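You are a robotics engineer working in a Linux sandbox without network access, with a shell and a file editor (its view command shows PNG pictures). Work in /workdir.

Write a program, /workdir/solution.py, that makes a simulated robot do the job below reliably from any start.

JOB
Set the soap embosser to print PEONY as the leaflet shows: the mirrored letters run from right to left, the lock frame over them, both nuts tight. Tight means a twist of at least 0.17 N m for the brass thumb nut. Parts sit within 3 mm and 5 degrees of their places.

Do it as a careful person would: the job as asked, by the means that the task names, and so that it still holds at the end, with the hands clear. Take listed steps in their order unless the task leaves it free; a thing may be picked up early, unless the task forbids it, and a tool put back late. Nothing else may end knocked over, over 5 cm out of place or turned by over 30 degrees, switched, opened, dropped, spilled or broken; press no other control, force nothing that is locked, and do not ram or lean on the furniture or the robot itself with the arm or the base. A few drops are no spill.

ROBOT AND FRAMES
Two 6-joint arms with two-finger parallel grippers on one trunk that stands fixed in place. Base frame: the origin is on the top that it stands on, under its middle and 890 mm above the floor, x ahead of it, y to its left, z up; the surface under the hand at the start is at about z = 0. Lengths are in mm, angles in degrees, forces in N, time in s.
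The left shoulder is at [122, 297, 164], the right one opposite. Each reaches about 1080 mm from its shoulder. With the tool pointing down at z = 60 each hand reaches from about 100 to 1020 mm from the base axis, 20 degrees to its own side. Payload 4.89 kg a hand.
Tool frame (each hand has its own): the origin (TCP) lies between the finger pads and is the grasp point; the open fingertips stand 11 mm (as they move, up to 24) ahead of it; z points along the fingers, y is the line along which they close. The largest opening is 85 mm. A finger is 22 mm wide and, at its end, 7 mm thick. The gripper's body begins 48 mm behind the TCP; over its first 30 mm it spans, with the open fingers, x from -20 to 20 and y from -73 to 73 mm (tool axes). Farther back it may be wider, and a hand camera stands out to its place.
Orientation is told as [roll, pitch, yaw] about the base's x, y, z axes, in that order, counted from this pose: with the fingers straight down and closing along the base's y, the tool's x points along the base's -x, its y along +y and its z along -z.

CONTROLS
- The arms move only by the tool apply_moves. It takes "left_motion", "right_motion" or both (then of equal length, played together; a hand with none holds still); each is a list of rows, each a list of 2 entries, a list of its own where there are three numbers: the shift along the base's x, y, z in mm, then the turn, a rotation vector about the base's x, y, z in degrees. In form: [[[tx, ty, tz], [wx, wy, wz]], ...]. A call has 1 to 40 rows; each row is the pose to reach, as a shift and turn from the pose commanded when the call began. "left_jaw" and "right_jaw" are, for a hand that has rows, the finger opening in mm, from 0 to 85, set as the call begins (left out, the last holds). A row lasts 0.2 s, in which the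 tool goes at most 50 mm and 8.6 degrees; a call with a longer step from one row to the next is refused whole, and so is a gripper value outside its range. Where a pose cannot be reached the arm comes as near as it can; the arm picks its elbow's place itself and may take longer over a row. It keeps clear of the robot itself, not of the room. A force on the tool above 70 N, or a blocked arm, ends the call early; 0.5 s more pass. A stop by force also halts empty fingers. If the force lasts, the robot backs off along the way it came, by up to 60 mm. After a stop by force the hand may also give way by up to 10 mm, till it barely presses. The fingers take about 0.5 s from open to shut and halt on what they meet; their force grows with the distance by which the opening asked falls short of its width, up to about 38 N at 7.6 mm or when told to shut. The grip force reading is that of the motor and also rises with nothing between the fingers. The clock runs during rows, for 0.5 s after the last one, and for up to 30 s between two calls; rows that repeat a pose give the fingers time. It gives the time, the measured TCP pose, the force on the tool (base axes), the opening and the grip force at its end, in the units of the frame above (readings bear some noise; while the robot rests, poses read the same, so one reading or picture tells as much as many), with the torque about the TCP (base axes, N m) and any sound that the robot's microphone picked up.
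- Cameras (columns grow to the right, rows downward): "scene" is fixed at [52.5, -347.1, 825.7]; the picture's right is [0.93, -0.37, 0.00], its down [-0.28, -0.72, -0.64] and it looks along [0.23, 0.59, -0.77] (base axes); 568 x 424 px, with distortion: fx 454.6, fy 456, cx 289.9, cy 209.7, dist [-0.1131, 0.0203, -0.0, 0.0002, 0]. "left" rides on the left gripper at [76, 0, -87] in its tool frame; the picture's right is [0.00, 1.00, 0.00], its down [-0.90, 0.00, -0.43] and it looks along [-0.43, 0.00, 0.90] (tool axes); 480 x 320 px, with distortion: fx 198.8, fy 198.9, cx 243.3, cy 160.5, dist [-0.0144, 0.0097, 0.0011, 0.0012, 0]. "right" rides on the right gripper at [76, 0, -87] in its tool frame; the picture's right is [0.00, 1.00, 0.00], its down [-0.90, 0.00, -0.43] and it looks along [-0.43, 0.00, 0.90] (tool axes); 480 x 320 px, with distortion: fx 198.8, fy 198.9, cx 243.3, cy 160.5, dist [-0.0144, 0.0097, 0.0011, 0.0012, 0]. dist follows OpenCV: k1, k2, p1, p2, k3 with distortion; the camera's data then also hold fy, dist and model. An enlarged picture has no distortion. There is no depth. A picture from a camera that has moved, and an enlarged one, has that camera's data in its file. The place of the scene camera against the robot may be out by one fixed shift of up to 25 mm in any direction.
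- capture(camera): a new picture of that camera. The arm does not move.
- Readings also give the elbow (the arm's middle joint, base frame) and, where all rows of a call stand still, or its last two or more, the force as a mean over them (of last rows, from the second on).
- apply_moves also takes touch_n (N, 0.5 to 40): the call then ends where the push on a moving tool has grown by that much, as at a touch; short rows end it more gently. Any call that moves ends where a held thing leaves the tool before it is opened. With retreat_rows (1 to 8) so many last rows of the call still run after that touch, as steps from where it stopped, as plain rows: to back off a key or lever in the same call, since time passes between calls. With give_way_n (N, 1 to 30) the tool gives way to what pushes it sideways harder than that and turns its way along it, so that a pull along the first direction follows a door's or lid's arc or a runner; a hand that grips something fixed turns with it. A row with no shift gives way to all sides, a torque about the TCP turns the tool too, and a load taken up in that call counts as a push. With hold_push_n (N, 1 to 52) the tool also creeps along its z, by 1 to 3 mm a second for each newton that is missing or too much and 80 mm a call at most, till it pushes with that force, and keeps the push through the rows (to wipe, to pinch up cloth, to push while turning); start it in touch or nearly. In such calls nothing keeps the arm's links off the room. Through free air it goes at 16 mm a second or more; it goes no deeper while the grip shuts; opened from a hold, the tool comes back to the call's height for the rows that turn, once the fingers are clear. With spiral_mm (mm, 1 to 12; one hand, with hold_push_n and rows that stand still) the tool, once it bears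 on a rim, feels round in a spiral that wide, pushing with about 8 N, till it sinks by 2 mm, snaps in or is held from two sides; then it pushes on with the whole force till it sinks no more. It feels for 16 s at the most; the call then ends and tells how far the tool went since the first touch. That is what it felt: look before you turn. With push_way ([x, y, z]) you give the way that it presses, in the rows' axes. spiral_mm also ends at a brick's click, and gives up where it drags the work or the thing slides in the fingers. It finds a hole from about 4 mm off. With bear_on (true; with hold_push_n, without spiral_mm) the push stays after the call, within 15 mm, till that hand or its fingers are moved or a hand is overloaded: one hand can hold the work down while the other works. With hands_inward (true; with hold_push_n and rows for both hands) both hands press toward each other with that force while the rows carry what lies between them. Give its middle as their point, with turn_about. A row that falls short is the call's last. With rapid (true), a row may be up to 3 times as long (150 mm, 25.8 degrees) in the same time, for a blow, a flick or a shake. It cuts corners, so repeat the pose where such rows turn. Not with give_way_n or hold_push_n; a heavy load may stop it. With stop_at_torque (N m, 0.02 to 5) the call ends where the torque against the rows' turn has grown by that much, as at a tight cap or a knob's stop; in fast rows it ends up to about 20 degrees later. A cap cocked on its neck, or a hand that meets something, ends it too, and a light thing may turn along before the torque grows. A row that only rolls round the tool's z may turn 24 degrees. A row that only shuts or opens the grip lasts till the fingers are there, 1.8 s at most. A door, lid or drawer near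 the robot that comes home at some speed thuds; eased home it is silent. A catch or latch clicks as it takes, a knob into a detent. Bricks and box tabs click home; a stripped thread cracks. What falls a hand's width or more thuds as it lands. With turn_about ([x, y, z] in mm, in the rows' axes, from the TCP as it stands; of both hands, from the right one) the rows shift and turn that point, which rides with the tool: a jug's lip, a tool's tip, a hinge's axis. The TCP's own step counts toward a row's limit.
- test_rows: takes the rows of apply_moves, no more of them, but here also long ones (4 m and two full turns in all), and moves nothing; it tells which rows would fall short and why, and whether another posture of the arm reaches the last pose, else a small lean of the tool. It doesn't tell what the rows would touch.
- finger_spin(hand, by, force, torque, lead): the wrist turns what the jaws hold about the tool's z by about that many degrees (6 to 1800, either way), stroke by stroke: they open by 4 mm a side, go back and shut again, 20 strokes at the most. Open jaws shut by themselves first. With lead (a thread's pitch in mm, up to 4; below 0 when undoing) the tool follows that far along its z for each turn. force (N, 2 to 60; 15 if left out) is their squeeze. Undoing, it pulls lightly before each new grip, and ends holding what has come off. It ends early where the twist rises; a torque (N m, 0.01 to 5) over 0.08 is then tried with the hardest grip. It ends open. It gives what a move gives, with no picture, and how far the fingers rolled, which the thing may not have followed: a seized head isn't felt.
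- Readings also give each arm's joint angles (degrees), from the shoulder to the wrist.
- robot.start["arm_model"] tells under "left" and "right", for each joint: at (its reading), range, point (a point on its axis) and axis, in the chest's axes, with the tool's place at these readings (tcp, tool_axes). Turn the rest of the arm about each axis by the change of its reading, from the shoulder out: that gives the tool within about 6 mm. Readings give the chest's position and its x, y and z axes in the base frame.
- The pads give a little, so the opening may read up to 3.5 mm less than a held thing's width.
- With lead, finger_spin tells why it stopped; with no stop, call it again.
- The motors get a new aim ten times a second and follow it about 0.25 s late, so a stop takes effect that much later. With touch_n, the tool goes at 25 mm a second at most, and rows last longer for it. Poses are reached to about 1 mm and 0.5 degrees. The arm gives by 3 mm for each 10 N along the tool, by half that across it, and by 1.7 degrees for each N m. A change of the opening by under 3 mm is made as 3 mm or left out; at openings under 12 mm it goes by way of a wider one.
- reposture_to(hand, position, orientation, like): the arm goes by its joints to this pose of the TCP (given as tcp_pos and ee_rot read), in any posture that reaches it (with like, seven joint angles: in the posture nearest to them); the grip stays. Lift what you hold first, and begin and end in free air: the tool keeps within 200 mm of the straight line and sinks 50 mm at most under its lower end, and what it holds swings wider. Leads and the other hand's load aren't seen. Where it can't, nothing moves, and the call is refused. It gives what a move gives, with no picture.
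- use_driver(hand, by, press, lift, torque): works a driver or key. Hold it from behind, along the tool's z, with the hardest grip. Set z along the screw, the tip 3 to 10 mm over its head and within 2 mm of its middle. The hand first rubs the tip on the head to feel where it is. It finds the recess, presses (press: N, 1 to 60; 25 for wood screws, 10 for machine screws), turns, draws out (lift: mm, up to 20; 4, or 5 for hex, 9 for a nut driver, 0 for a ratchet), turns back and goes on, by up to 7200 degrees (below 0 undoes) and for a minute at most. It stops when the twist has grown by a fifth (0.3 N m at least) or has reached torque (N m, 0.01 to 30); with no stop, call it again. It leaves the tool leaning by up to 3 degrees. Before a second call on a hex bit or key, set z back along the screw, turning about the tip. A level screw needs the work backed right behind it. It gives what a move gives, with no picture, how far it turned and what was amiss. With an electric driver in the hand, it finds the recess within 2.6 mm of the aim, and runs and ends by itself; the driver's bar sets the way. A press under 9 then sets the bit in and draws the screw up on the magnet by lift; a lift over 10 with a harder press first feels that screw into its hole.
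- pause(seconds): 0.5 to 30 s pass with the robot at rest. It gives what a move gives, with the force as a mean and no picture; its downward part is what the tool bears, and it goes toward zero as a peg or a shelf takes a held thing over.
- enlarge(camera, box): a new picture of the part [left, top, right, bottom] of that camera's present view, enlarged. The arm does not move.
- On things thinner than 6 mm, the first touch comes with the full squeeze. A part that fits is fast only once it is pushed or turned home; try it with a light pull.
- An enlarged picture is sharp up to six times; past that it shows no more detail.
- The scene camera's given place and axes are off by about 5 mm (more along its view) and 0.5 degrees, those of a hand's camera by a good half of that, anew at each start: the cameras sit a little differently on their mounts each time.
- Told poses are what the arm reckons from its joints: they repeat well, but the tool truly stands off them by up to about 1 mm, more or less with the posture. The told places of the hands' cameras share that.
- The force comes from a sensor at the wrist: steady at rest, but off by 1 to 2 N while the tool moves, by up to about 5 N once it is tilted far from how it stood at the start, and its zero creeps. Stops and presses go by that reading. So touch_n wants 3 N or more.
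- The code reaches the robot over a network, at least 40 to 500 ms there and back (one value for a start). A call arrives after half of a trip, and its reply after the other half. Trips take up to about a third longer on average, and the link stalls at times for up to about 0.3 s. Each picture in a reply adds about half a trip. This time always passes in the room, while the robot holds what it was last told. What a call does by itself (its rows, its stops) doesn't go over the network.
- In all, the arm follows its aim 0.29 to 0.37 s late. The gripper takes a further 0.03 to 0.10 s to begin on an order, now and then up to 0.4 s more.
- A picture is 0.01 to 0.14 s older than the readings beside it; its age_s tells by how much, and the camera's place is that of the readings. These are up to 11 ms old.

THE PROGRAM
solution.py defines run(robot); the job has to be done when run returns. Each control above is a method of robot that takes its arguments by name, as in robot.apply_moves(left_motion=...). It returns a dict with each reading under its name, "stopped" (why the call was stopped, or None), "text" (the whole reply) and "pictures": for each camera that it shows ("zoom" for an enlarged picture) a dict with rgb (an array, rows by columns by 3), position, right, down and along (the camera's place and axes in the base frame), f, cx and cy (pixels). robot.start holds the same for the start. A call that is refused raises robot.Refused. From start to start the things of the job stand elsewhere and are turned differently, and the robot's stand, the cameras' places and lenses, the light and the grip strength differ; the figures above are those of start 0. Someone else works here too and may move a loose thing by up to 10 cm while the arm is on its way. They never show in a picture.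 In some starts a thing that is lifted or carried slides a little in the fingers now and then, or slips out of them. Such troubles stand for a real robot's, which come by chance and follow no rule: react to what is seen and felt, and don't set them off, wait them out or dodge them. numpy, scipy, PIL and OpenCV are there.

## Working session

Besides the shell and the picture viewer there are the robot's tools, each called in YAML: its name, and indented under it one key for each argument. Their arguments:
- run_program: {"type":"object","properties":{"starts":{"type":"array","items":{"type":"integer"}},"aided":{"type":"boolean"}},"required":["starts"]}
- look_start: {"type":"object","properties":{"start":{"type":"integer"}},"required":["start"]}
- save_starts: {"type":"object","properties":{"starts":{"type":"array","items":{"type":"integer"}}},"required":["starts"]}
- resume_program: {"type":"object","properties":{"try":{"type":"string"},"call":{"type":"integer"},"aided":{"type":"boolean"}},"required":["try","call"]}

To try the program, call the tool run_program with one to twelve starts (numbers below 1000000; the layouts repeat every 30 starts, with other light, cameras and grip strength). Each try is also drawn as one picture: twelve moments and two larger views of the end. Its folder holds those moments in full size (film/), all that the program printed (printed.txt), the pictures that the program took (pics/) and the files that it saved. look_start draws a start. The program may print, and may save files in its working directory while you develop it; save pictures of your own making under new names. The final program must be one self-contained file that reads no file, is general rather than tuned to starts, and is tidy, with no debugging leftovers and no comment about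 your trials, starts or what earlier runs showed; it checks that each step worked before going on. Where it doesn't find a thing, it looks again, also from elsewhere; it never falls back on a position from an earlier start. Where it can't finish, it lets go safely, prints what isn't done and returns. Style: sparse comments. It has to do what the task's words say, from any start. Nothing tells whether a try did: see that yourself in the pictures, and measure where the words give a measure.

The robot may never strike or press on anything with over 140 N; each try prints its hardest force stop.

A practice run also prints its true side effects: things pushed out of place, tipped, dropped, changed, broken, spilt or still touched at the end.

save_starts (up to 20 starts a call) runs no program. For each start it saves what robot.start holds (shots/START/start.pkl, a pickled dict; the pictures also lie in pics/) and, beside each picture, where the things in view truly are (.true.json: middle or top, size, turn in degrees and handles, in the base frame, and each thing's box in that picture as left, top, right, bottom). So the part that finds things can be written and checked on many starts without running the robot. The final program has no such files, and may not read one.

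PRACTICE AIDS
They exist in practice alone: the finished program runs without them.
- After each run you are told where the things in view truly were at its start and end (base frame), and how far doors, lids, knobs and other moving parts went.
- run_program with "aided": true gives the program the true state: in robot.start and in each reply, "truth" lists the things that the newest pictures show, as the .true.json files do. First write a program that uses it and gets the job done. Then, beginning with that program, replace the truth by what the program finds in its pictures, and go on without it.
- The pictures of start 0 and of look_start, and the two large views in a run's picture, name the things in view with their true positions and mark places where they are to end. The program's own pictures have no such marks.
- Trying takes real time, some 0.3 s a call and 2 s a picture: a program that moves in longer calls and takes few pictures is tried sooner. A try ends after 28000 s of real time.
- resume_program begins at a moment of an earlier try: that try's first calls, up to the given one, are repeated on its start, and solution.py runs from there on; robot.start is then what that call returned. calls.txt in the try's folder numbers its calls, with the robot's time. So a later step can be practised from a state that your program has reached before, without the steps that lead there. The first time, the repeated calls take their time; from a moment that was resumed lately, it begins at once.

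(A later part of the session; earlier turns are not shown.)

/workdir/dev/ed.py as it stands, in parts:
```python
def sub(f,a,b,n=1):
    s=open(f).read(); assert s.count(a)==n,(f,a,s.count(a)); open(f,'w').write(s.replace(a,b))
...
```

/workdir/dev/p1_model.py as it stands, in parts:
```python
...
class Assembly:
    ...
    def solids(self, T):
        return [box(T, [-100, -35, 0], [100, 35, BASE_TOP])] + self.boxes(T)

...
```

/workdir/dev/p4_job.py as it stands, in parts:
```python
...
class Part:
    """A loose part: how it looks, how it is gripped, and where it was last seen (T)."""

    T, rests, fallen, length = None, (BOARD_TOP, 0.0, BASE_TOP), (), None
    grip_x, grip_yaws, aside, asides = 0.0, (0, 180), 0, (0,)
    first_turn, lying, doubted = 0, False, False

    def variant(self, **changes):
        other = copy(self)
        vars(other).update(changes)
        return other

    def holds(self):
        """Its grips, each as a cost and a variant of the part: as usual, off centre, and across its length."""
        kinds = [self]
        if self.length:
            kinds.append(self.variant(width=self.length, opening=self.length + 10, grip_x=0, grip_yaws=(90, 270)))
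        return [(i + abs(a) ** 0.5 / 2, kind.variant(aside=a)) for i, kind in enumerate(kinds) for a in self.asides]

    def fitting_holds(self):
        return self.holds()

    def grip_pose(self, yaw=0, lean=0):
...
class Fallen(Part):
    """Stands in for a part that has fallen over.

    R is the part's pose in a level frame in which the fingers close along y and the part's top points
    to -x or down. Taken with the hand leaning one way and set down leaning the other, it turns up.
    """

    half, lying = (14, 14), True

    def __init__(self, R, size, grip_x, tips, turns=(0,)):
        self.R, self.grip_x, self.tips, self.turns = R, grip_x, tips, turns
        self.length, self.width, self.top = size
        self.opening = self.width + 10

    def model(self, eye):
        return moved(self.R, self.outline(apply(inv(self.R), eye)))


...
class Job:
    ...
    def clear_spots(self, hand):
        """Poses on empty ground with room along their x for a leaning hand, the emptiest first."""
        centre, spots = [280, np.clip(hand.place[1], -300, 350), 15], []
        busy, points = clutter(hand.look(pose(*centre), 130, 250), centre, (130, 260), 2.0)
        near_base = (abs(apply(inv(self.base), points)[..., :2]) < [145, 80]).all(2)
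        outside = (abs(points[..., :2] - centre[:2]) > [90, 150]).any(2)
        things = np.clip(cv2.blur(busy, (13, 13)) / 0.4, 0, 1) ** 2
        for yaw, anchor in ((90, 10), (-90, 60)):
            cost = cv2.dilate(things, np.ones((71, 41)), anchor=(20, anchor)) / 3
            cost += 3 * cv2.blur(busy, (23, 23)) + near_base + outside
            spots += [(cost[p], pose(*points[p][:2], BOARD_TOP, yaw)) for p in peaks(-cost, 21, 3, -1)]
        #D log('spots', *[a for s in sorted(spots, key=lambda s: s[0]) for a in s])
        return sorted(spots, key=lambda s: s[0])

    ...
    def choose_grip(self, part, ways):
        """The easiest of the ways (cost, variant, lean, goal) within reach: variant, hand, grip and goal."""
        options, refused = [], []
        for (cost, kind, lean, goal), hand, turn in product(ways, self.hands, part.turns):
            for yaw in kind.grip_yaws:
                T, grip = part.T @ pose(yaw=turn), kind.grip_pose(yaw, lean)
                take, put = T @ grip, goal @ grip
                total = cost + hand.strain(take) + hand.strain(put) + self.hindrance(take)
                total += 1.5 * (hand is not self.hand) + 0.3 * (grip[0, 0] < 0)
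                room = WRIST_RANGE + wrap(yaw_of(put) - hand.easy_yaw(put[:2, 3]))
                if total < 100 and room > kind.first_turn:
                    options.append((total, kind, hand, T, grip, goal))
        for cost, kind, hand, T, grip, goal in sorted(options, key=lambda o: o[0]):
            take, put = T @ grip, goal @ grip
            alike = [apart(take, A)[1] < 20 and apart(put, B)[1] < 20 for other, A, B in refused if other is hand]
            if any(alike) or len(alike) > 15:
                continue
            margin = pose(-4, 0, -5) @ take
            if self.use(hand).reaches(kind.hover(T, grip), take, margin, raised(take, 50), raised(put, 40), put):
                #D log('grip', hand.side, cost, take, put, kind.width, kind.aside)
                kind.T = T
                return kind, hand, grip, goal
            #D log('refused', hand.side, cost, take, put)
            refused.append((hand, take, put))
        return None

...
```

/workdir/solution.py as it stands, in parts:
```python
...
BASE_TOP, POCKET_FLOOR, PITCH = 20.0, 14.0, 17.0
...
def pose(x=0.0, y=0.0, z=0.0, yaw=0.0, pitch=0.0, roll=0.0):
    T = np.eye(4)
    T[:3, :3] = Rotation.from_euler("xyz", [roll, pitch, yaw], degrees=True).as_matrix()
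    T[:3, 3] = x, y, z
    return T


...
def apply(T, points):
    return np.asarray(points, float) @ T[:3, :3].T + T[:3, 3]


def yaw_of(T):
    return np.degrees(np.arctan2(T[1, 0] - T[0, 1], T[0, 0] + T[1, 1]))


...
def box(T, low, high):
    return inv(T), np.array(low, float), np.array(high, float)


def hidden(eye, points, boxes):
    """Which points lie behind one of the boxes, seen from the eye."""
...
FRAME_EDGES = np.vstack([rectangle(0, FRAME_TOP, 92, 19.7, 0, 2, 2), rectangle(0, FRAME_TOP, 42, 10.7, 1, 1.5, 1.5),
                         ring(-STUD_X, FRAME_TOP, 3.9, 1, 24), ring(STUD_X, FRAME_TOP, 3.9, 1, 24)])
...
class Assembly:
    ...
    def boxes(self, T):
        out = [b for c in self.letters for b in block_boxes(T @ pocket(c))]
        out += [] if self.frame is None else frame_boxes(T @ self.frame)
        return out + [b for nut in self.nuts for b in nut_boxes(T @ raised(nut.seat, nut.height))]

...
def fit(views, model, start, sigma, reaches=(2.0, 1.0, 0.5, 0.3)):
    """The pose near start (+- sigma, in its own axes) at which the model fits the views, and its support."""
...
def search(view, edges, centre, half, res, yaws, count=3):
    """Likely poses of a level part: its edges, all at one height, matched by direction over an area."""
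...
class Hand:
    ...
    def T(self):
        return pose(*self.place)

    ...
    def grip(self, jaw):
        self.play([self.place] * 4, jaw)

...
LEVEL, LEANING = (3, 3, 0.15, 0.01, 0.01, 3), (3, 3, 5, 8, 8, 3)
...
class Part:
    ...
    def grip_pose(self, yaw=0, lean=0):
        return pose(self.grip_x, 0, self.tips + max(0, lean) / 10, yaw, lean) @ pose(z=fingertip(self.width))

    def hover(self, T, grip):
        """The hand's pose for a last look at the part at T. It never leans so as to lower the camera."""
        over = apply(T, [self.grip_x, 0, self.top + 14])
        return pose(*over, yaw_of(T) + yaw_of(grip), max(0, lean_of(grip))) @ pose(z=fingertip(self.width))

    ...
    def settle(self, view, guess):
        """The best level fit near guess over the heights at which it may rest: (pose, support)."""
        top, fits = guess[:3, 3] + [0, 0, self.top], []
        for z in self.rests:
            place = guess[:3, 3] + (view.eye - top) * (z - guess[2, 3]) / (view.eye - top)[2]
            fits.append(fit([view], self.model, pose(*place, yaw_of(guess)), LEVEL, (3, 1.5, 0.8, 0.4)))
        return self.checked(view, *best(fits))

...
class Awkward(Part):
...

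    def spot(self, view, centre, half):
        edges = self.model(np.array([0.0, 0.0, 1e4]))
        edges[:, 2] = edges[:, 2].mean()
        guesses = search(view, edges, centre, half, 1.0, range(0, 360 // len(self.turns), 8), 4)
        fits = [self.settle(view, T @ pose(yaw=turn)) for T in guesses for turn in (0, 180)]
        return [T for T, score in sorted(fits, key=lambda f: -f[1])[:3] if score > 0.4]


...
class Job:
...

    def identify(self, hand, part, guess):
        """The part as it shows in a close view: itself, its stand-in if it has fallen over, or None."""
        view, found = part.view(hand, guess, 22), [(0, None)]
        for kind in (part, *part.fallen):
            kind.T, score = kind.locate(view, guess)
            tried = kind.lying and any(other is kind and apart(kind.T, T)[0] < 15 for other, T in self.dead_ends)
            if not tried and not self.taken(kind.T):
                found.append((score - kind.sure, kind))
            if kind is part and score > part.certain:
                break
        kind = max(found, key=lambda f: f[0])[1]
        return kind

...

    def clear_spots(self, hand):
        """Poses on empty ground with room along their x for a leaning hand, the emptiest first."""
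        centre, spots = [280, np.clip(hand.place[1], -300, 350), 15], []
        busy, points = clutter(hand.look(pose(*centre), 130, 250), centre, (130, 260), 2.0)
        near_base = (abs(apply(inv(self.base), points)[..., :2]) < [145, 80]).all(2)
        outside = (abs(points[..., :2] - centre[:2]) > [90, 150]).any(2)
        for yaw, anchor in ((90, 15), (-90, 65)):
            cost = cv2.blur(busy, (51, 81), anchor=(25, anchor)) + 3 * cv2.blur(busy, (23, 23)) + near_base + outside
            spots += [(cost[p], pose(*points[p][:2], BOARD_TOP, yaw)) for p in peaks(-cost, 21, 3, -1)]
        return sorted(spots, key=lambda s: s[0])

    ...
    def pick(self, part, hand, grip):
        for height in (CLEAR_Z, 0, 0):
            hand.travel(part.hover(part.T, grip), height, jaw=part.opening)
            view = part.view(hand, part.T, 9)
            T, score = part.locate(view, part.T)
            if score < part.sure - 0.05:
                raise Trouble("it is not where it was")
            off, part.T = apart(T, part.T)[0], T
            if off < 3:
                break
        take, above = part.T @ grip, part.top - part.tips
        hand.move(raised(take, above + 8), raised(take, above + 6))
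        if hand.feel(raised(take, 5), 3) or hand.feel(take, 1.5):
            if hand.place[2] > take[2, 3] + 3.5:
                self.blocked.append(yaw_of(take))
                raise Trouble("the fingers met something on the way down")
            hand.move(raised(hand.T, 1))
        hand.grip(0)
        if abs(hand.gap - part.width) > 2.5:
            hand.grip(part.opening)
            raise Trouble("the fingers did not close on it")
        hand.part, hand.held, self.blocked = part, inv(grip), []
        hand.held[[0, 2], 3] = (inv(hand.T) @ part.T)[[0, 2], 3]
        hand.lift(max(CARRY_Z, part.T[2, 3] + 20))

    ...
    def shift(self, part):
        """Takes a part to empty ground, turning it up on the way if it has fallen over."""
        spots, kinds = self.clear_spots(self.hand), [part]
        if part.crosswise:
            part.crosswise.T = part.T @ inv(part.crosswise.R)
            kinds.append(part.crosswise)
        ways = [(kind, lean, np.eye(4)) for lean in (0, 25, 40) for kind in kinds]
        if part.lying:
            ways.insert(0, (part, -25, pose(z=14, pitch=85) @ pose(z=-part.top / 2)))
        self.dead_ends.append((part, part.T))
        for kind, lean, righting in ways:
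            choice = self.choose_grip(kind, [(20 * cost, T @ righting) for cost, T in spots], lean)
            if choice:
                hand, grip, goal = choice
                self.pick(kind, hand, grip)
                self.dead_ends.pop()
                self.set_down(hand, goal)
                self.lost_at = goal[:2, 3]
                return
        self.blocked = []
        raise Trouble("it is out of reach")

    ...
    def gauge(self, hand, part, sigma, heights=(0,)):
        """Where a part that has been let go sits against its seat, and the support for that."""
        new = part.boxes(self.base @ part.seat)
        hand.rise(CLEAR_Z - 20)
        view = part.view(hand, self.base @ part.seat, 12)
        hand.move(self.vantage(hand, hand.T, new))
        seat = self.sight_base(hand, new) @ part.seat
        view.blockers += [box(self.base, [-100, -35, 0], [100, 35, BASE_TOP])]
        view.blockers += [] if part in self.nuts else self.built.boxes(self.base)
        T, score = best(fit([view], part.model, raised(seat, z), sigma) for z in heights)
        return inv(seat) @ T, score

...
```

```bash
cd /workdir; cat dev/p2_vision.py; cat dev/p3_hand.py
```

```text
# ---------------------------------------------------------------- vision

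def fingertip(gap):
    """How far the fingertips stand below the TCP."""
    return np.interp(gap, [0, 19, 25, 40, 60, 85], [24.3, 24.2, 24.0, 22.7, 19.0, 11.0])


def finger_boxes(T, gap):
    tip, inner = -fingertip(gap), gap / 2 - 0.9
    out = [box(T, [-22, -75, 38], [22, 75, 120])]
    for side in (T, T @ pose(yaw=180)):
        out += [box(side, [-8.5, inner - 0.4, tip - 0.5], [8.5, inner + 9, tip + 8]),
                box(side, [-11.5, inner - 0.4, tip + 6], [11.5, inner + 10, 40]),
                box(side, [-14, inner + 3, tip + 11], [14, inner + 21, 40]),
                box(side, [-20, inner + 3, 12], [20, 75, 40])]
    return out


class View:
    """An enlarged picture. The lens corrections are: shift, turn, focal length and centre (both in %)."""

    def __init__(self, picture, lens, blockers, grey=0.0):
        self.rgb = picture["rgb"].astype(np.float32)
        self.told = np.eye(4)
        axes = np.array([picture["right"], picture["down"], picture["along"]]).T
        self.told[:3, :3] = Rotation.from_matrix(axes).as_matrix()
        self.told[:3, 3] = picture["position"]
        self.f = picture["f"]
        self.centre = np.array([picture["cx"], picture["cy"]]) - 0.5
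        self.lens, self.blockers, self.grey = lens, blockers, grey

    @property
    def eye(self):
        return apply(self.told, self.lens[:3])

    def project(self, points, lens=None):
        lens = self.lens if lens is None else lens
        q = apply(inv(self.told @ nudge(lens)), points)
        return self.centre + self.f * ((1 + lens[6] / 100) * q[..., :2] / np.maximum(q[..., 2:], 1) + lens[7:] / 100)

    def sees(self, points, margin=3):
        uv = self.project(points)
        inside = ((uv >= margin) & (uv < np.array(self.rgb.shape[1::-1]) - margin)).all(-1)
        return inside & ~hidden(self.eye, points, self.blockers)

    def sample(self, uv):
        uv = uv.astype(np.float32)
        return cv2.remap(self.rgb, uv[..., 0], uv[..., 1], cv2.INTER_LINEAR, borderMode=cv2.BORDER_REPLICATE)

    def flatten(self, T, half_x, half_y, res):
        """The picture laid onto the xy plane of T (columns along x): colours, points, and what is in view."""
        x, y = np.meshgrid(*[np.arange(-int(h / res), int(h / res) + 1) * res for h in (half_x, half_y)])
        points = apply(T, np.dstack([x, y, 0 * x]))
        blur = 0.4 * res * self.f / norm(T[:3, 3] - self.eye)
        uv = self.project(points).astype(np.float32)
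        rgb = cv2.GaussianBlur(self.rgb, (0, 0), blur) if blur > 0.6 else self.rgb
        flat = cv2.remap(rgb, uv[..., 0], uv[..., 1], cv2.INTER_LINEAR, borderMode=cv2.BORDER_REPLICATE)
        return flat, points, self.sees(points)

    def colour(self, T, half_x, half_y):
        return np.median(self.flatten(T, half_x, half_y, 1.0)[0], axis=(0, 1))

    def tint(self, rgb):
        """The logarithms of red and blue against green, less those of the base's grey."""
        return np.log((rgb[..., [0, 2]] + 3) / (rgb[..., 1:2] + 3)) - self.grey

    def cream(self, rgb):
        return np.exp(-norm((self.tint(rgb) - BLOCK_TINT) / TINT_SPREAD, axis=-1) ** 2)

    def trace(self, model, T, reach):
        """For each visible sample of the model, the strongest edge within reach (mm) across it."""
        local = model(apply(inv(T), self.eye))
        local = local[self.sees(apply(T, local[:, :3]))]
        if len(local) == 0:
            return None
        edges = moved(T, local)
        uv = self.project(edges[:, :3])
        along = self.project(edges[:, :3] + 0.1 * edges[:, 3:6]) - uv
        along /= norm(along, axis=1)[:, None] + 1e-9
        across = np.c_[-along[:, 1], along[:, 0]]
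        outward = self.project(edges[:, :3] + 0.1 * edges[:, 6:9]) - uv
        across *= np.where((outward * across).sum(1) < 0, -1, 1)[:, None]
        scale = self.f / norm(edges[:, :3] - self.eye, axis=1)
        width = np.maximum(reach * scale, 1.5)[:, None]
        s = np.arange(-np.ceil(width.max()) - 3, np.ceil(width.max()) + 3.1, 0.5)
        profile = sum(self.sample(uv[:, None] + s[None, :, None] * across[:, None] + k * along[:, None])
                      for k in (-1.5, 0, 1.5)) / 3
        slope = 2 * gaussian_filter1d(profile, 1.8, axis=1, order=1)
        sign = local[:, 9:]
        strength = np.where(sign == 0, norm(slope, axis=2) / 3 ** 0.5, sign * slope.mean(2))
        peak = (strength >= np.roll(strength, 1, 1)) & (strength > np.roll(strength, -1, 1)) & (abs(s) <= width)
        merit = np.where(peak, np.sqrt(np.maximum(strength, 0)) * np.exp(-0.5 * (s / width) ** 2), 0)
        k, rows = merit.argmax(1).clip(1, len(s) - 2), np.arange(len(uv))
        a, b, c = strength[rows, k - 1], strength[rows, k], strength[rows, k + 1]
        offset = s[k] + 0.25 * np.clip((a - c) / (a - 2 * b + c - 1e-9), -1, 1)
        found = (merit.max(1) > 0) & (b > 0.8 + 0.012 * profile[rows, k].mean(1))
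        return Trace(self, local[:, :3], uv + offset[:, None] * across, across, 0.3 + 0.05 * scale, scale, found)


class Trace:
    """Edges found in one view, each paired with its point of the model."""

    def __init__(self, view, points, uv, across, noise, scale, found):
        self.view, self.directions = view, across.T @ across
        self.points, self.uv, self.across = points[found], uv[found], across[found]
        self.noise, self.scale = noise[found], scale[found]

    def misses(self, T, lens=None):
        return ((self.view.project(apply(T, self.points), lens) - self.uv) * self.across).sum(1) / self.noise


def adjust(misses, x, sigma, spread):
    """Robust least squares on the misses, with the prior x = 0 +- sigma."""
    for _ in range(4):
        r = misses(x)
        J = np.array([misses(x + 1e-3 * e) - r for e in np.eye(len(x))]).T / 1e-3
        w = 0.15 / (1 + (r / spread) ** 2)
        x = x - np.linalg.solve(J.T @ (w[:, None] * J) + np.diag(sigma ** -2), J.T @ (w * r) + x / sigma ** 2)
    return x


def support(traces, T):
    """The share of the visible model that has an edge where it belongs, in the direction where that is least."""
    shares = []
    for t in traces:
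        good = t.across[abs(t.misses(T)) * t.noise < 0.6 + 0.25 * t.scale]
        shares.append(np.linalg.eigvals(np.linalg.solve(t.directions + 2 * np.eye(2), good.T @ good)).real.min())
    return np.mean(shares)


def fit(views, model, start, sigma, reaches=(2.0, 1.0, 0.5, 0.3)):
    """The pose near start (+- sigma, in its own axes) at which the model fits the views, and its support."""
    x, sigma = np.zeros(6), np.array(sigma, float)
    for reach in reaches:
        traces = [t for t in (v.trace(model, start @ nudge(x), reach) for v in views) if t]
        if sum(len(t.uv) for t in traces) < 12:
            return start, 0.0
        spread = np.concatenate([np.maximum(1, 0.35 * reach * t.scale / t.noise) for t in traces])
        x = adjust(lambda y: np.concatenate([t.misses(start @ nudge(y)) for t in traces]), x, sigma, spread)
    return start @ nudge(x), support(traces, start @ nudge(x))


def best(fits):
    return max(fits, key=lambda f: f[1])


def fit_base(view, model, guess, sigma):
    """The base has many parallel edges, so the fit is begun from several places."""
    rough, _ = fit([view], model, guess, sigma, (6, 3, 1.5))
    starts = [rough @ pose(x=x) for x in (0, -PITCH, PITCH)] + [guess]
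    found = best(fit([view], model, T, sigma, (2, 1.2, 0.7, 0.4)) for T in starts)
    if found[1] < 0.55:
        starts = [guess @ pose(x, y) for x in (-6, 0, 6) for y in (-6, 0, 6)]
        found = best([found] + [fit([view], model, T, sigma, (3, 1.5, 0.8, 0.4)) for T in starts])
    return found


def calibrate(views, model, start):
    """The camera's corrections and the base's pose, from views of the base at several turns and heights."""
    sigma = np.array([5, 5, 0.01, 0.05, 0.05, 3, 3, 3, 5, 0.5, 0.5, 0.5, 1.0, 0.5, 0.5])
    x = np.r_[np.zeros(6), views[0].lens]
    poses = [fit_base(v, model, start, (5, 5, 6, 0.3, 0.3, 2))[0] for v in views]
    for reach in (1.5, 1.5, 0.8, 0.5, 0.3):
        traces = [t for t in (v.trace(model, T, reach) for v, T in zip(views, poses)) if t]
        if len(traces) < len(views):
            return views[0].lens, start, 0.0
        spread = np.concatenate([np.maximum(1, reach * t.scale / t.noise / 2) for t in traces])
        for factor in (5, 1):
            x = adjust(lambda y: np.concatenate([t.misses(start @ nudge(y), y[6:]) for t in traces]),
                       x, sigma, factor * spread)
        poses = [start @ nudge(x)] * len(views)
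        for v in views:
            v.lens = x[6:]
    return x[6:], poses[0], support(traces, poses[0])


def peaks(score, size, count, least):
    rows, cols = np.nonzero((score == maximum_filter(score, size)) & (score > least))
    order = np.argsort(-score[rows, cols])[:count]
    return list(zip(rows[order], cols[order]))


def edge_field(view, T, half, res, floor):
    """Edges on the xy plane of T as complex numbers of length up to 1 and twice their angle; and the points."""
    flat, points, seen = view.flatten(T, *half, res)
    flat = cv2.GaussianBlur(flat, (0, 0), 0.7)
    gradient = cv2.Sobel(flat, cv2.CV_32F, 1, 0) / 8 + 1j * cv2.Sobel(flat, cv2.CV_32F, 0, 1) / 8
    field = (gradient ** 2).mean(2) / ((abs(gradient) ** 2).mean(2) + (1.5 + floor * flat.mean(2)) ** 2)
    return (field * cv2.erode(seen.astype(np.uint8), np.ones((3, 3)))).astype(np.complex64), points


def search(view, edges, centre, half, res, yaws, count=3):
    """Likely poses of a level part: its edges, all at one height, matched by direction over an area."""
    top = np.median(edges[:, 2])
    edges = edges[abs(edges[:, 2] - top) < 1]
    field, points = edge_field(view, raised(pose(*centre), top), half, res, 0.02)
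    weight = 1 / ((edges[:, 6:8] @ edges[:, 6:8].T) ** 2).sum(1) / 2
    radius = int(norm(edges[:, :2], axis=1).max() / res) + 2
    top_score, top_yaw = np.full(field.shape, -1.0), np.zeros(field.shape)
    for yaw in yaws:
        turned = moved(pose(yaw=yaw), edges)
        kernel = np.zeros((2 * radius + 1,) * 2, np.complex64)
        cols, rows = (np.round(turned[:, :2] / res).astype(int) + radius).T
        np.add.at(kernel, (rows, cols), weight * (turned[:, 6] + 1j * turned[:, 7]) ** 2)
        score = sum(cv2.filter2D(part(field).copy(), -1, part(kernel).copy(), borderType=cv2.BORDER_CONSTANT)
                    for part in (np.real, np.imag))
        top_yaw[score > top_score] = yaw
        top_score = np.maximum(top_score, score)
    return [pose(*points[p][:2], centre[2], top_yaw[p]) for p in peaks(top_score, int(12 / res), count, 0.1)]


def ink(rgb):
    """Two measures of a letter's paint: dark, and purple."""
    r, g, b = np.moveaxis(rgb, -1, 0)
    return [-g, (r + b - 2 * g) / (r + g + b + 30)]


def paint_share(view, T, half_x, half_y):
    return (ink(view.flatten(T, half_x, half_y, 0.5)[0])[1] > 0.16).mean()


def brass(rgb):
    return ((rgb[..., 1] - rgb[..., 2]) / (rgb.sum(-1) + 30) > 0.14).astype(np.float32)


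@lru_cache(None)
def letter_template(letter):
    xy = np.dstack(np.meshgrid(np.arange(-12, 13) * 0.5, np.arange(-18, 19) * 0.5))
    return np.clip((STROKE + 0.7 - stroke_distance(letter, xy)) / 1.0, 0, 1).astype(np.float32)


def read_letter(view, centre):
    """The letter that shows best on an upright block near centre: (score, letter, pose)."""
    flat, _, _ = view.flatten(raised(pose(*centre), (BODY_TOP + LETTER_TOP) / 2), 20, 20, 0.5)
    channels, found = np.dstack(ink(flat)), (-1.0, None, None)
    for yaw in range(0, 360, 6):
        R = pose(yaw=yaw)[:2, :2]
        turned = cv2.warpAffine(channels, np.c_[R, 40 - R @ [22, 28]], (45, 57), None,
                                cv2.INTER_LINEAR | cv2.WARP_INVERSE_MAP)
        for letter in STROKES:
            score = sum(cv2.matchTemplate(turned[..., k].copy(), letter_template(letter), cv2.TM_CCOEFF_NORMED)
                        for k in (0, 1)) / 2
            _, top, _, at = cv2.minMaxLoc(score)
            if top > found[0]:
                found = top, letter, pose(*centre, yaw) @ pose(*(np.array(at) - 10) * 0.5)
    return found


def spot_letters(view, centre, half):
    """All upright blocks in an area: a list of (score, letter, pose)."""
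    flat, points, seen = view.flatten(raised(pose(*centre), BODY_TOP), *half, 0.7)
    dark, purple = ink(cv2.GaussianBlur(flat, (0, 0), 0.7))
    disc = cv2.getStructuringElement(cv2.MORPH_ELLIPSE, (9, 9))
    pale = cv2.morphologyEx(-dark, cv2.MORPH_CLOSE, disc)
    lines = (pale + dark) / (pale + 20) * cv2.morphologyEx(purple, cv2.MORPH_TOPHAT, disc) * seen
    score = cv2.GaussianBlur(lines, (0, 0), 7)
    found = [read_letter(view, [*points[p][:2], centre[2]]) for p in peaks(score, 15, 20, 0.1 * score.max())]
    return sorted([f for f in found if f[0] > 0.55], key=lambda f: -f[0])


def spot_colour(view, centre, half, measure):
    """The places in an area where a thing of about a part's size has that colour."""
    flat, points, seen = view.flatten(raised(pose(*centre), 10), *half, 1.0)
    share = cv2.GaussianBlur(measure(cv2.GaussianBlur(flat, (0, 0), 1)) * seen, (0, 0), 7)
    return [pose(*points[p][:2], centre[2]) for p in peaks(share, 17, 16, 0.15)]


def clutter(view, centre, half, res):
    """A map of the edges in an area, and its points. What is out of view counts half."""
    flat, points, seen = view.flatten(pose(*centre), *half, res)
    flat = cv2.GaussianBlur(flat, (0, 0), 0.7)
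    slope = norm(np.dstack(np.gradient(flat, axis=(0, 1))), axis=2) / (flat.mean(2) + 20)
    return np.where(seen, np.clip(slope / 0.1 - 0.5, 0, 1), 0.5), points

# ---------------------------------------------------------------- motion

WRIST_RANGE, WRIST_OFFSET = 162, 134
NEAREST, ROOMY, FARTHEST, WRIST_HEIGHT = 248, 275, 900, 220


class Trouble(Exception):
    """A step did not work out."""


class Missing(Trouble):
    """A whole search came to nothing."""


class Hand:
    """One arm. A place is x, y, z, yaw, pitch, roll, with the yaw counted on as the wrist turns."""

    def __init__(self, robot, side, readings):
        self.robot, self.side, self.readings = robot, side, readings
        self.sign = 1 if side == "left" else -1
        self.axis = np.add(robot.start["arm_model"][side]["point"][0], robot.start["chest position"])[:2]
        self.lens, self.grey, self.calibrated, self.parked = np.zeros(9), np.zeros(2), False, False
        self.part, self.held = None, None
        self.whole = View(robot.start["pictures"][side], self.lens, [])
        self.camera = inv(self.T) @ self.whole.told

    def call(self, control, **arguments):
        reply = getattr(self.robot, control)(**arguments)
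        self.readings.update(reply)
        return reply

    def reading(self, name):
        return self.readings[f"{self.side}_{name}"]

    @property
    def gap(self):
        return self.reading("finger_gap")

    @property
    def place(self):
        roll, pitch, yaw = self.reading("ee_rot")
        joints = self.reading("joint angles")
        turned = self.sign * (joints[6] - joints[0])
        return np.r_[self.reading("tcp_pos"), turned + wrap(yaw - turned), pitch, roll]

    @property
    def T(self):
        return pose(*self.place)

    def easy_yaw(self, xy):
        """The yaw at which the wrist is in the middle of its range."""
        x, y = xy - self.axis
        return np.degrees(np.arctan2(y, x) + self.sign * np.arcsin(min(1, WRIST_OFFSET / np.hypot(x, y))))

    def place_of(self, T):
        roll, pitch, yaw = Rotation.from_matrix(T[:3, :3]).as_euler("xyz", degrees=True)
        easy = self.easy_yaw(T[:2, 3])
        return np.r_[T[:3, 3], easy + wrap(yaw - easy), pitch, roll]

    def strain(self, T):
        """How awkward a pose is; over 100 where it is out of range."""
        twist = abs(wrap(yaw_of(T) - self.easy_yaw(T[:2, 3])))
        distance = norm(apply(T, [0, 0, WRIST_HEIGHT])[:2] - self.axis)
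        out = twist > WRIST_RANGE or not NEAREST < distance < FARTHEST
        overhang = max(0, apply(T, [[-95, 0, 0], [0, -70, 0], [0, 70, 0]])[:, 0].max() - 410)
        stretch = max(0, distance - 750, ROOMY - distance)
        return 100 * out + (twist / WRIST_RANGE) ** 4 + overhang / 20 + stretch / 100

    def path(self, goals, step, turn, ease=False):
        """Places through the goals, bent outward where the wrist would come too near the shoulder."""
        places = [self.place]
        for goal in map(self.place_of, goals):
            fine = np.linspace(places[-1], goal, 50)
            up = Rotation.from_euler("ZYX", fine[:, 3:], degrees=True).apply([0, 0, WRIST_HEIGHT])
            out = (fine[:, :3] + up)[:, :2] - self.axis
            distance = norm(out, axis=1)
            fine[:, :2] += out * np.maximum(0, min(*distance[[0, -1]], ROOMY) / distance - 1)[:, None]
            steps = np.diff(fine, axis=0, prepend=fine[:1])
            length = np.maximum(norm(steps[:, :3], axis=1) / step, norm(steps[:, 3:], axis=1) / turn).cumsum()
            s = np.linspace(0, 1, int(length[-1] * (1.5 if ease else 1)) + 2)[1:]
            at = length[-1] * (3 * s ** 2 - 2 * s ** 3 if ease else s)
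            places += list(np.transpose([np.interp(at, length, column) for column in fine.T]))
        return places[1:]

    def rows(self, places):
        T = self.T
        turns = [Rotation.from_matrix(pose(*p)[:3, :3] @ T[:3, :3].T).as_rotvec(degrees=True) for p in places]
        return {f"{self.side}_motion": [[(p[:3] - T[:3, 3]).tolist(), w.tolist()] for p, w in zip(places, turns)]}

    def reaches(self, *goals):
        try:
            return "would fall short" not in self.robot.test_rows(**self.rows(self.path(goals, 250, 70)))["text"]
        except self.robot.Refused:
            return False

    def play(self, places, jaw=None, **options):
        """Moves through the places; tells whether something stopped the move."""
        if jaw is not None:
            options[f"{self.side}_jaw"] = jaw
        self.parked = False
        for first in range(0, len(places), 40):
            batch = places[first:first + 40]
            stopped = self.call("apply_moves", **self.rows(batch), **options)["stopped"]
            if self.part and self.gap < self.part.width / 2:
                self.part = None
                raise Trouble("it slipped out of the fingers")
            if stopped or norm(self.place[:3] - batch[-1][:3]) > 8:
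                return True
        return False

    def move(self, *goals, jaw=None):
        if self.play(self.path(goals, 42, 7.5, ease=True), jaw):
            raise Trouble(f"the {self.side} arm did not get there: {self.readings['stopped']}")

    def feel(self, goal, step, force=5.0):
        """Moves slowly; tells whether it touched something."""
        return self.play(self.path([goal], step, 1.0), touch_n=force)

    def grip(self, jaw):
        self.play([self.place] * 4, jaw)

    def rise(self, height):
        if self.place[2] < height - 2:
            self.move(raised(self.T, height - self.place[2]))

    def lift(self, height):
        """Raises the held part's underside to that height."""
        self.rise(self.place[2] + height - (self.T @ self.held)[2, 3])

    def travel(self, goal, height, jaw=None):
        """Goes to goal, never across lower than height."""
        self.rise(height)
        self.move(raised(goal, max(0, height - goal[2, 3])), *([goal] if goal[2, 3] < height else []), jaw=jaw)

    def square_up(self, goal, slack):
        """Turns too small for the wrist to follow are made by turning away and back."""
        for _ in range(3):
            miss = wrap(yaw_of(goal) - yaw_of(self.T))
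            if abs(miss) < slack:
                break
            if abs(miss) < 1.2:
                self.move(self.T @ pose(yaw=-np.sign(miss) * 1.5))
            self.move(goal)

    def park(self):
        if not self.parked:
            self.rise(120)
            if self.sign * self.place[1] < -100:
                self.move(pose(min(self.place[0], 360), -100 * self.sign, *self.place[2:4]))
            x, y, z = self.place[:3]
            self.move(pose(min(x, 360), y, max(z, 340), self.place[3]) if x < 400 else pose(x, y, max(z, 340)),
                      pose(400, self.sign * 286, 400), pose(330, self.sign * 250, 640))
            self.parked = True

    def look(self, T, half_x, half_y, top=0.0):
        """An enlarged picture of the box of that size standing on T."""
        corners = [[x * half_x, y * half_y, z] for x in (-1, 1) for y in (-1, 1) for z in (0, top)]
        q = apply(inv(self.T @ self.camera @ nudge(self.lens)), apply(T, corners))
        size = np.array(self.whole.rgb.shape[1::-1])
        uv = np.clip(self.whole.centre + self.whole.f * q[:, :2] / np.maximum(q[:, 2:], 1), 0, size)
        half = size / 2 * np.clip((np.ptp(uv, axis=0) / size).max(), 1 / 6, 1)
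        middle = np.clip((uv.min(0) + uv.max(0)) / 2, half, size - half)
        area = np.r_[middle - half, middle + half].round().astype(int).tolist()
        picture = self.call("enlarge", camera=self.side, box=area)["pictures"]["zoom"]
        return View(picture, self.lens, finger_boxes(self.T, self.gap), self.grey)
```

```bash
cd /workdir; cat dev/x_drop.py dev/b.sh dev/bench.py dev/ed.py build.py; cp final_v1.py solution.py
```

```text
_carry=Job.carry; _dropped=set()
def _carry2(self, hand):
    part=hand.part
    rng=np.random.default_rng(int(abs(self.base[0,3])//3)+int(abs(self.base[1,3]))+7*len(_dropped))
    if part.name not in _dropped:
        _dropped.add(part.name)
        seat=self.base@part.seat; goal=raised(seat,CARRY_Z-seat[2,3])@inv(hand.held)
        stops=[pose(x=min(0, 290 - T[0, 3])) @ T for T in (hand.T, goal)] if part.half[0]>50 else []
        places=hand.path([*stops,goal],42,7.5,True); k=int(rng.integers(0,len(places)))
        if k: hand.play(places[:k])
        log('DROP',part.name,k,len(places),inv(self.base)@hand.T@hand.held); at=hand.place[:2]
        hand.part=None; hand.play(places[k:k+2],jaw=part.opening); hand.rise(100); v=hand.look(pose(*hand.place[:2]),120,120)
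        for t in v.rec['truth'] or []:
            if norm(np.array(t['centre'][:2])-at)<130 and part.name[:8].lower().replace('nut at t','nut') in t['name']: log('   TRUTH',t['name'],t['centre'],t.get('tilt'),t.get('foot_top_z'))
        raise Trouble('dropped on purpose')
    return _carry(self,hand)
Job.carry=_carry2
_steps=Job.steps_left; _skip=set()
Job.steps_left=lambda self:[s for s in _steps(self) if s[0] not in _skip and 'tighten' not in s[0]]
_work=Job.work
def _work2(self):
    while self.steps_left() and len(_skip)<2:
        _work(self)
        if self.steps_left(): log('GIVEN UP',self.steps_left()[0][0]); _skip.add(self.steps_left()[0][0])
Job.work=_work2
#!/bin/bash
export OMP_NUM_THREADS=1 OPENBLAS_NUM_THREADS=1
python /workdir/dev/bench.py $1 $2 0 $3 > /tmp/b0 2>&1 & python /workdir/dev/bench.py $1 $2 1 $3 > /tmp/b1 2>&1; wait; cat /tmp/b0 /tmp/b1 | sort -k1,1n -k2,2n | sed 's/\.0\([],]\)/\1/g; s/, /,/g; s/er //'
exec(open('/workdir/dev/off.py').read())
import random
C=pickle.load(open('/workdir/dev/bench_'+sys.argv[1]+'.pkl','rb')); mode=sys.argv[2]; half=int(sys.argv[3])
random.seed(1)
if mode=='neg': C=[c for c in C if c['true'] is None and c['what']=='id']; random.shuffle(C); C=C[:int(sys.argv[4])]
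else: C=[c for c in C if c['true'] is not None and c['part'][:3] in mode]
for c in C[half::2]:
    v=load(c['run'],c['n']); j=Job.__new__(Job); j.built=Assembly(); j.built.letters=c['letters']; j.dead_ends=[]; j.base=pose(*c['base'])
    part=Block(c['part'][-1]) if 'letter' in c['part'] else Nut(1) if c['part']=='nut' else Frame()
    v.blockers=v.blockers+j.built.solids(j.base)
    guess=v.p['asked'][0]; found=[]; allk=[]; t=time.time()
    for i,k in enumerate((part,*part.fallen)):
        k.T,s=k.locate(v,guess); allk.append(round(float(s),2))
        if s>k.sure and not j.ruled_out(v,k): found.append((s-k.sure,i,k))
        if k is part and s>part.certain: break
    msg='NONE'
    if found:
        s,i,k=max(found,key=lambda f:f[0]); R=k.T@getattr(k,'R',np.eye(4)); mid=apply(R,[0,0,part.top/2])
        tilt=np.degrees(np.arccos(R[2,2].clip(-1,1)))
        ref=c['true'] or min([t for t in v.p['truth']],key=lambda t:norm(np.array(t['centre'][:2])-mid[:2]))
        msg=f"kind {i} tilt {tilt:.0f} err {(mid-ref['centre']).round().astype(int).tolist()}"+('' if c['true'] else ' '+ref['name'])
        if mode=='neg' and i==0 and norm(mid-ref['centre'])<12 and tilt<10: continue
    elif mode=='neg': continue
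    print(c['run'][9:],c['n'],c['what'][0],c['part'][-3:],c['true'] and (c['true']['tilt'],c['true']['foot_top_z']),allk,msg,flush=True)
def sub(f,a,b,n=1):
    s=open(f).read(); assert s.count(a)==n,(f,a,s.count(a)); open(f,'w').write(s.replace(a,b))
def between(f,a,b,new):
    s=open(f).read(); i=s.index(a); j=s.index(b,i); open(f,'w').write(s[:i]+new+s[j:])
p1,p2,p3,p4=[f'/workdir/dev/{p}.py' for p in ('p1_model','p2_vision','p3_hand','p4_job')]
import re,sys
final='final' in sys.argv
src=''.join(open(f'/workdir/dev/{p}.py').read().rstrip('\n')+'\n\n' for p in ('p1_model','p2_vision','p3_hand','p4_job')).rstrip('\n')+'\n'
if final: src=re.sub(r'^ *#D .*\n','',src,flags=re.M)
else:
    src=re.sub(r'^( *)#D ',r'\1',src,flags=re.M)+open('/workdir/dev/p5_debug.py').read()
    for f in sys.argv[1:]: src+='\n'+open(f).read()
compile(src,'solution.py','exec')
open('/workdir/solution.py','w').write(src); print(len(src.split('\n')),'lines')
```

```bash
cd /workdir; cat > /tmp/e.py <<'EOF'
exec(open('/workdir/dev/ed.py').read())
# blockers in close views
sub(p4,'''    def identify(self, hand, part, guess):
''','''    def close_view(self, hand, part, T, margin):
        view = part.view(hand, T, margin)
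        view.blockers += self.built.solids(self.base)
        return view

    def identify(self, hand, part, guess):
''')
sub(p4,"view, found = part.view(hand, guess, 22), [(0, None)]","view, found = self.close_view(hand, part, guess, 22), [(0, None)]")
sub(p4,"view = part.view(hand, part.T, 9)","view = self.close_view(hand, part, part.T, 9)")
sub(p4,'''        view.blockers += [box(self.base, [-100, -35, 0], [100, 35, BASE_TOP])]
        view.blockers += [] if part in self.nuts else self.built.boxes(self.base)
''','''        view.blockers += [] if part in self.nuts else self.built.solids(self.base)
''')
# high rests only over the base
sub(p4,'''            fits.append(fit([view], self.model, pose(*place, yaw_of(guess)), LEVEL, (3, 1.5, 0.8, 0.4)))
''','''            T, score = fit([view], self.model, pose(*place, yaw_of(guess)), LEVEL, (3, 1.5, 0.8, 0.4))
            borne = z < BASE_TOP or hidden(place, place * [[1, 1, 0]], view.blockers)[0]
            fits.append((T, score if borne else 0.7 * score))
''')
# gap slack and bar grip
sub(p4,'''    grip_x, grip_yaws, aside, asides = 0.0, (0, 180), 0, (0,)
    first_turn, lying, doubted = 0, False, False
''','''    grip_x, grip_y, grip_yaws, aside, asides = 0.0, 0.0, (0, 180), 0, (0,)
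    first_turn, slack, lying, doubted = 0, 2.5, False, False
''')
sub(p4,"pose(self.grip_x, 0, self.tips + max","pose(self.grip_x, self.grip_y, self.tips + max")
sub(p4,"apply(T, [self.grip_x, 0, self.top + 14])","apply(T, [self.grip_x, self.grip_y, self.top + 14])")
sub(p4,"half, lying = (14, 14), True","half, slack, lying = (14, 14), 8, True")
sub(p4,"if abs(hand.gap - part.width) > 2.5:","if abs(hand.gap - part.width) > part.slack:")
sub(p4,'''    def spot(self, view, centre, half):
        return search(view, FRAME_EDGES''','''    def holds(self):
        """It can also be taken by one of the bars beside its window."""
        bars = [(3, self.variant(width=9, opening=19, grip_y=y)) for y in (15.2, -15.2)]
        return super().holds() + bars

    def fitting_holds(self):
        return super().holds() if abs(self.T[2, 1]) < 0.17 else []

    def spot(self, view, centre, half):
        return search(view, FRAME_EDGES''')
sub(p4,"total += 1.5 * (hand is not self.hand) + 0.3 * (grip[0, 0] < 0)","total += 1.5 * (hand is not self.hand) + 0.3 * (grip[0, 0] < 0) - T[2, 1] * kind.grip_y")
sub(p4,'''    def clear_spots(self, hand):
        """Poses on empty ground with room along their x for a leaning hand, the emptiest first."""''','''    def clear_spots(self, hand, part):
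        """Poses on empty ground with room for the part and a leaning hand along their x, the emptiest first."""''')
sub(p4,'''        for yaw, anchor in ((90, 10), (-90, 60)):
            cost = cv2.dilate(things, np.ones((71, 41)), anchor=(20, anchor)) / 3
''','''        behind = max(10, int(part.half[0] / 2) + 4)
        for yaw, anchor in ((90, behind), (-90, 60)):
            cost = cv2.dilate(things, np.ones((behind + 61, 41)), anchor=(20, anchor)) / 3
''')
sub(p4,"self.clear_spots(self.hand)","self.clear_spots(self.hand, part)")
EOF
python /tmp/e.py; cp solution.py /tmp/keep.py; cat dev/off.py; python build.py; cp solution.py /tmp/dev_solution.py; (time dev/b.sh 039 let) 2>&1 | tail -80
```

```text
import pickle,glob,time,sys
for p in ('p1_model','p2_vision','p3_hand','p4_job'): exec(open(f'/workdir/dev/{p}.py').read())
np.set_printoptions(precision=2,suppress=True,linewidth=200)
sys.path.insert(0,'/workdir'); from mont import mont
def load(run,n,lens=None):
    p=pickle.load(open(glob.glob(f'/workdir/runs/{run}*')[0]+f'/{n:03d}.pkl','rb'))
    v=View(p,p['lens'] if lens is None else lens,p['blockers'],p.get('grey',np.array([-0.04,0.05]))); v.p=p; return v
def fm(a):
    e = Rotation.from_matrix(a[:3, :3]).as_euler('xyz', degrees=True)
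    return '<%.2f %.2f %.2f | %.2f %.2f %.2f>' % (*a[:3, 3], *e[::-1])
def draw(v,model,T,sc=2):
    im=cv2.resize(v.rgb.astype(np.uint8)[:,:,::-1],None,fx=sc,fy=sc,interpolation=cv2.INTER_CUBIC)
    local=model(apply(inv(T),v.eye)); P=apply(T,local[:,:3]); s=v.sees(P)
    for (u,w),ok in zip(v.project(P),s): cv2.circle(im,(int(round(sc*(u+.5)-.5)),int(round(sc*(w+.5)-.5))),1 if sc>1.5 else 0,(0,255,0) if ok else (0,0,255),-1)
    return im
1501 lines
5 22 i r P (90,[0,14]) [0.05,0.7,0.1,0.43] kind 1 tilt 90 err [-1,1,0]
5 32 i r P (90,[0,14]) [0.06,0.67,0.4,0.46] kind 1 tilt 90 err [-1,0,0]
5 48 i r P (90,[0,14]) [0.06,0.97,0.11,0.1] kind 1 tilt 90 err [-1,0,0]
5 50 h r P (90,[0,14]) [0.1,0.95,0.45,0.68] kind 1 tilt 90 err [0,1,0]
8 22 i r P (90,[20,34]) [0.08,0.88,0.25,0.27] kind 1 tilt 90 err [-1,2,-12]
8 24 h r P (90,[20,34]) [0.11,0.81,0.43,0.58] kind 1 tilt 90 err [0,0,0]
8 43 i r E (77,[8,27]) [0.11,0.9,0.55,0.2] kind 1 tilt 90 err [-3,-1,-10]
8 71 i r E (77,[8,27]) [0.06,0.79,0.48,0.17] kind 1 tilt 75 err [-1,-3,-3]
8 84 i r E (77,[8,27]) [0.02,0.82,0.16,0.2] kind 1 tilt 74 err [-2,0,-1]
8 293 i r O (90,[20,34]) [0.15,0.21,0.27,0.27] NONE
8 306 i r O (77,[8,27]) [0.13,0.75,0.51,0.45] kind 1 tilt 90 err [-2,-2,-2]
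8 319 i r O (90,[20,34]) [0.1,0.27,0.23,0.52] NONE
8 322 h r O (90,[20,34]) [0.1,0.92,0.46,0.66] kind 1 tilt 90 err [-1,0,0]
8 342 i r N (90,[8,22]) [0.03,0.92,0.43,0.57] kind 1 tilt 90 err [-1,0,0]
8 344 h r N (90,[8,22]) [0.07,0.93,0.47,0.51] kind 1 tilt 90 err [0,0,0]
8 349 i r N (90,[0,14]) [0.07,0.63,0.46,0.12] kind 1 tilt 89 err [5,1,13]
8 352 i r N (77,[8,27]) [0.06,0.8,0.49,0.55] kind 1 tilt 90 err [-3,-1,-2]
8 354 h r N (77,[8,27]) [0.08,0.85,0.5,0.58] kind 1 tilt 90 err [-2,-1,-2]
8 360 i r N (90,[0,14]) [0.08,0.27,0.11,0.21] NONE
8 363 h r N (90,[0,14]) [0.07,0.71,0.63,0.42] kind 1 tilt 90 err [0,0,0]
8 369 i r N (90,[0,14]) [0.05,0.88,0.45,0.4] kind 1 tilt 90 err [0,-1,0]
8 391 i r N (90,[0,14]) [0.06,0.91,0.41,0.1] kind 1 tilt 90 err [-1,0,0]
8 402 i r N (90,[0,14]) [0.06,0.55,0.12,0.51] NONE
8 520 h r N (90,[0,14]) [0.03,0.9,0.63,0.6] kind 1 tilt 90 err [0,0,0]
10 22 i r P (90,[0,14]) [0.04,0.46,0.41,0.12] NONE
10 51 i r P (90,[0,14]) [0.04,0.76,0.46,0.13] kind 1 tilt 92 err [4,5,15]
10 62 i r P (90,[0,14]) [0.05,0.78,0.13,0.18] kind 1 tilt 90 err [-1,1,0]
10 214 h r P (90,[0,14]) [0.02,0.9,0.6,0.48] kind 1 tilt 90 err [-1,0,0]
10 215 h r P (90,[0,14]) [0.09,0.91,0.49,0.61] kind 1 tilt 90 err [-1,0,0]
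10 237 i r E (90,[0,14]) [0.03,0.2,0.1,0.11] NONE
10 248 i r E (90,[0,14]) [0.03,0.87,0.09,0.08] kind 1 tilt 90 err [-1,1,0]
10 250 h r E (90,[0,14]) [0.06,0.75,0.19,0.55] kind 1 tilt 90 err [0,2,0]
10 283 i r N (90,[20,34]) [0.07,0.71,0.57,0.61] kind 1 tilt 94 err [-1,2,-1]
10 285 h r N (90,[20,34]) [0.06,0.91,0.17,0.58] kind 1 tilt 90 err [0,2,0]
10 305 i r Y (64,[0,23]) [0.11,0.76,0.11,0.14] kind 1 tilt 90 err [-1,1,-5]
10 307 h r Y (64,[0,23]) [0.12,0.74,0.51,0.53] kind 1 tilt 90 err [0,0,-5]
10 312 i r Y (64,[0,23]) [0.1,0.59,0.44,0.15] NONE
10 338 i r Y (64,[0,23]) [0.1,0.85,0.49,0.6] kind 1 tilt 90 err [-1,-1,-5]
10 349 i r Y (64,[0,23]) [0.08,0.53,0.16,0.11] NONE
10 428 i r Y (64,[0,23]) [0.09,0.84,0.18,0.51] kind 1 tilt 90 err [-1,0,-5]
15 22 i r P (90,[0,14]) [0.08,0.79,0.11,0.47] kind 1 tilt 90 err [-2,-2,0]
15 24 h r P (90,[0,14]) [0.09,0.91,0.73,0.25] kind 1 tilt 90 err [0,-2,0]
15 29 i r P (90,[0,14]) [0.09,0.78,0.44,0.47] kind 1 tilt 90 err [4,-2,11]
15 31 h r P (90,[0,14]) [0.04,0.6,0.51,0.45] NONE
15 64 i r P (90,[0,14]) [0.09,0.72,0.09,0.47] kind 1 tilt 90 err [0,-2,0]
15 66 h r P (90,[0,14]) [0.08,0.8,0.54,0.64] kind 1 tilt 90 err [1,-1,0]
15 103 i r O (90,[0,14]) [0.06,0.82,0.42,0.41] kind 1 tilt 90 err [-1,-1,0]
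15 105 h r O (90,[0,14]) [0.08,0.8,0.53,0.21] kind 1 tilt 90 err [0,0,0]
15 147 i r Y (90,[0,14]) [0.03,0.86,0.42,0.1] kind 1 tilt 90 err [0,-2,0]
15 149 h r Y (90,[0,14]) [0.08,0.96,0.14,0.55] kind 1 tilt 90 err [1,-1,0]
19 24 i r P (90,[8,22]) [0.02,0.88,0.6,0.1] kind 1 tilt 90 err [-1,-1,0]
19 26 h r P (90,[8,22]) [0.1,0.95,0.48,0.11] kind 1 tilt 90 err [0,-1,0]
19 46 i r E (90,[0,14]) [0.04,0.93,0.12,0.1] kind 1 tilt 90 err [-1,1,0]
19 55 i r E (90,[0,14]) [0.04,0.79,0.46,0.1] kind 1 tilt 90 err [0,1,0]
19 57 h r E (90,[0,14]) [0.06,0.96,0.44,0.56] kind 1 tilt 90 err [-1,1,0]
19 63 i r E (90,[0,14]) [0.09,0.72,0.58,0.1] kind 1 tilt 90 err [0,1,0]
19 93 i r E (90,[0,14]) [0.08,0.77,0.11,0.11] kind 1 tilt 90 err [0,1,0]
19 107 i r E (90,[0,14]) [0.04,0.84,0.11,0.08] kind 1 tilt 90 err [-1,1,0]
19 274 i r N (90,[8,22]) [0.07,0.82,0.27,0.26] kind 1 tilt 90 err [0,1,0]
19 300 i r N (90,[8,22]) [0.06,0.4,0.54,0.6] NONE
19 311 i r N (90,[8,22]) [0.04,0.9,0.58,0.41] kind 1 tilt 90 err [0,1,0]
19 313 h r N (90,[8,22]) [0.08,0.95,0.51,0.45] kind 1 tilt 90 err [0,1,0]
19 319 i r N (90,[0,14]) [0.07,0.74,0.44,0.48] kind 1 tilt 92 err [4,0,8]
19 322 h r N (90,[0,14]) [0.09,0.93,0.57,0.49] kind 1 tilt 90 err [0,1,0]
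19 343 i r Y (90,[8,22]) [0.08,0.76,0.1,0.09] kind 1 tilt 90 err [0,3,0]
19 345 h r Y (90,[8,22]) [0.09,0.95,0.46,0.65] kind 1 tilt 90 err [0,0,0]
29 75 i r N (90,[8,22]) [0.02,0.82,0.11,0.41] kind 1 tilt 76 err [-3,5,-8]
29 109 i r N (90,[8,22]) [0.04,0.93,0.11,0.09] kind 1 tilt 90 err [-2,1,-8]
29 111 h r N (90,[8,22]) [0.08,0.95,0.61,0.71] kind 1 tilt 90 err [1,1,0]

real	2m55.578s
user	5m35.788s
sys	0m0.345s
```

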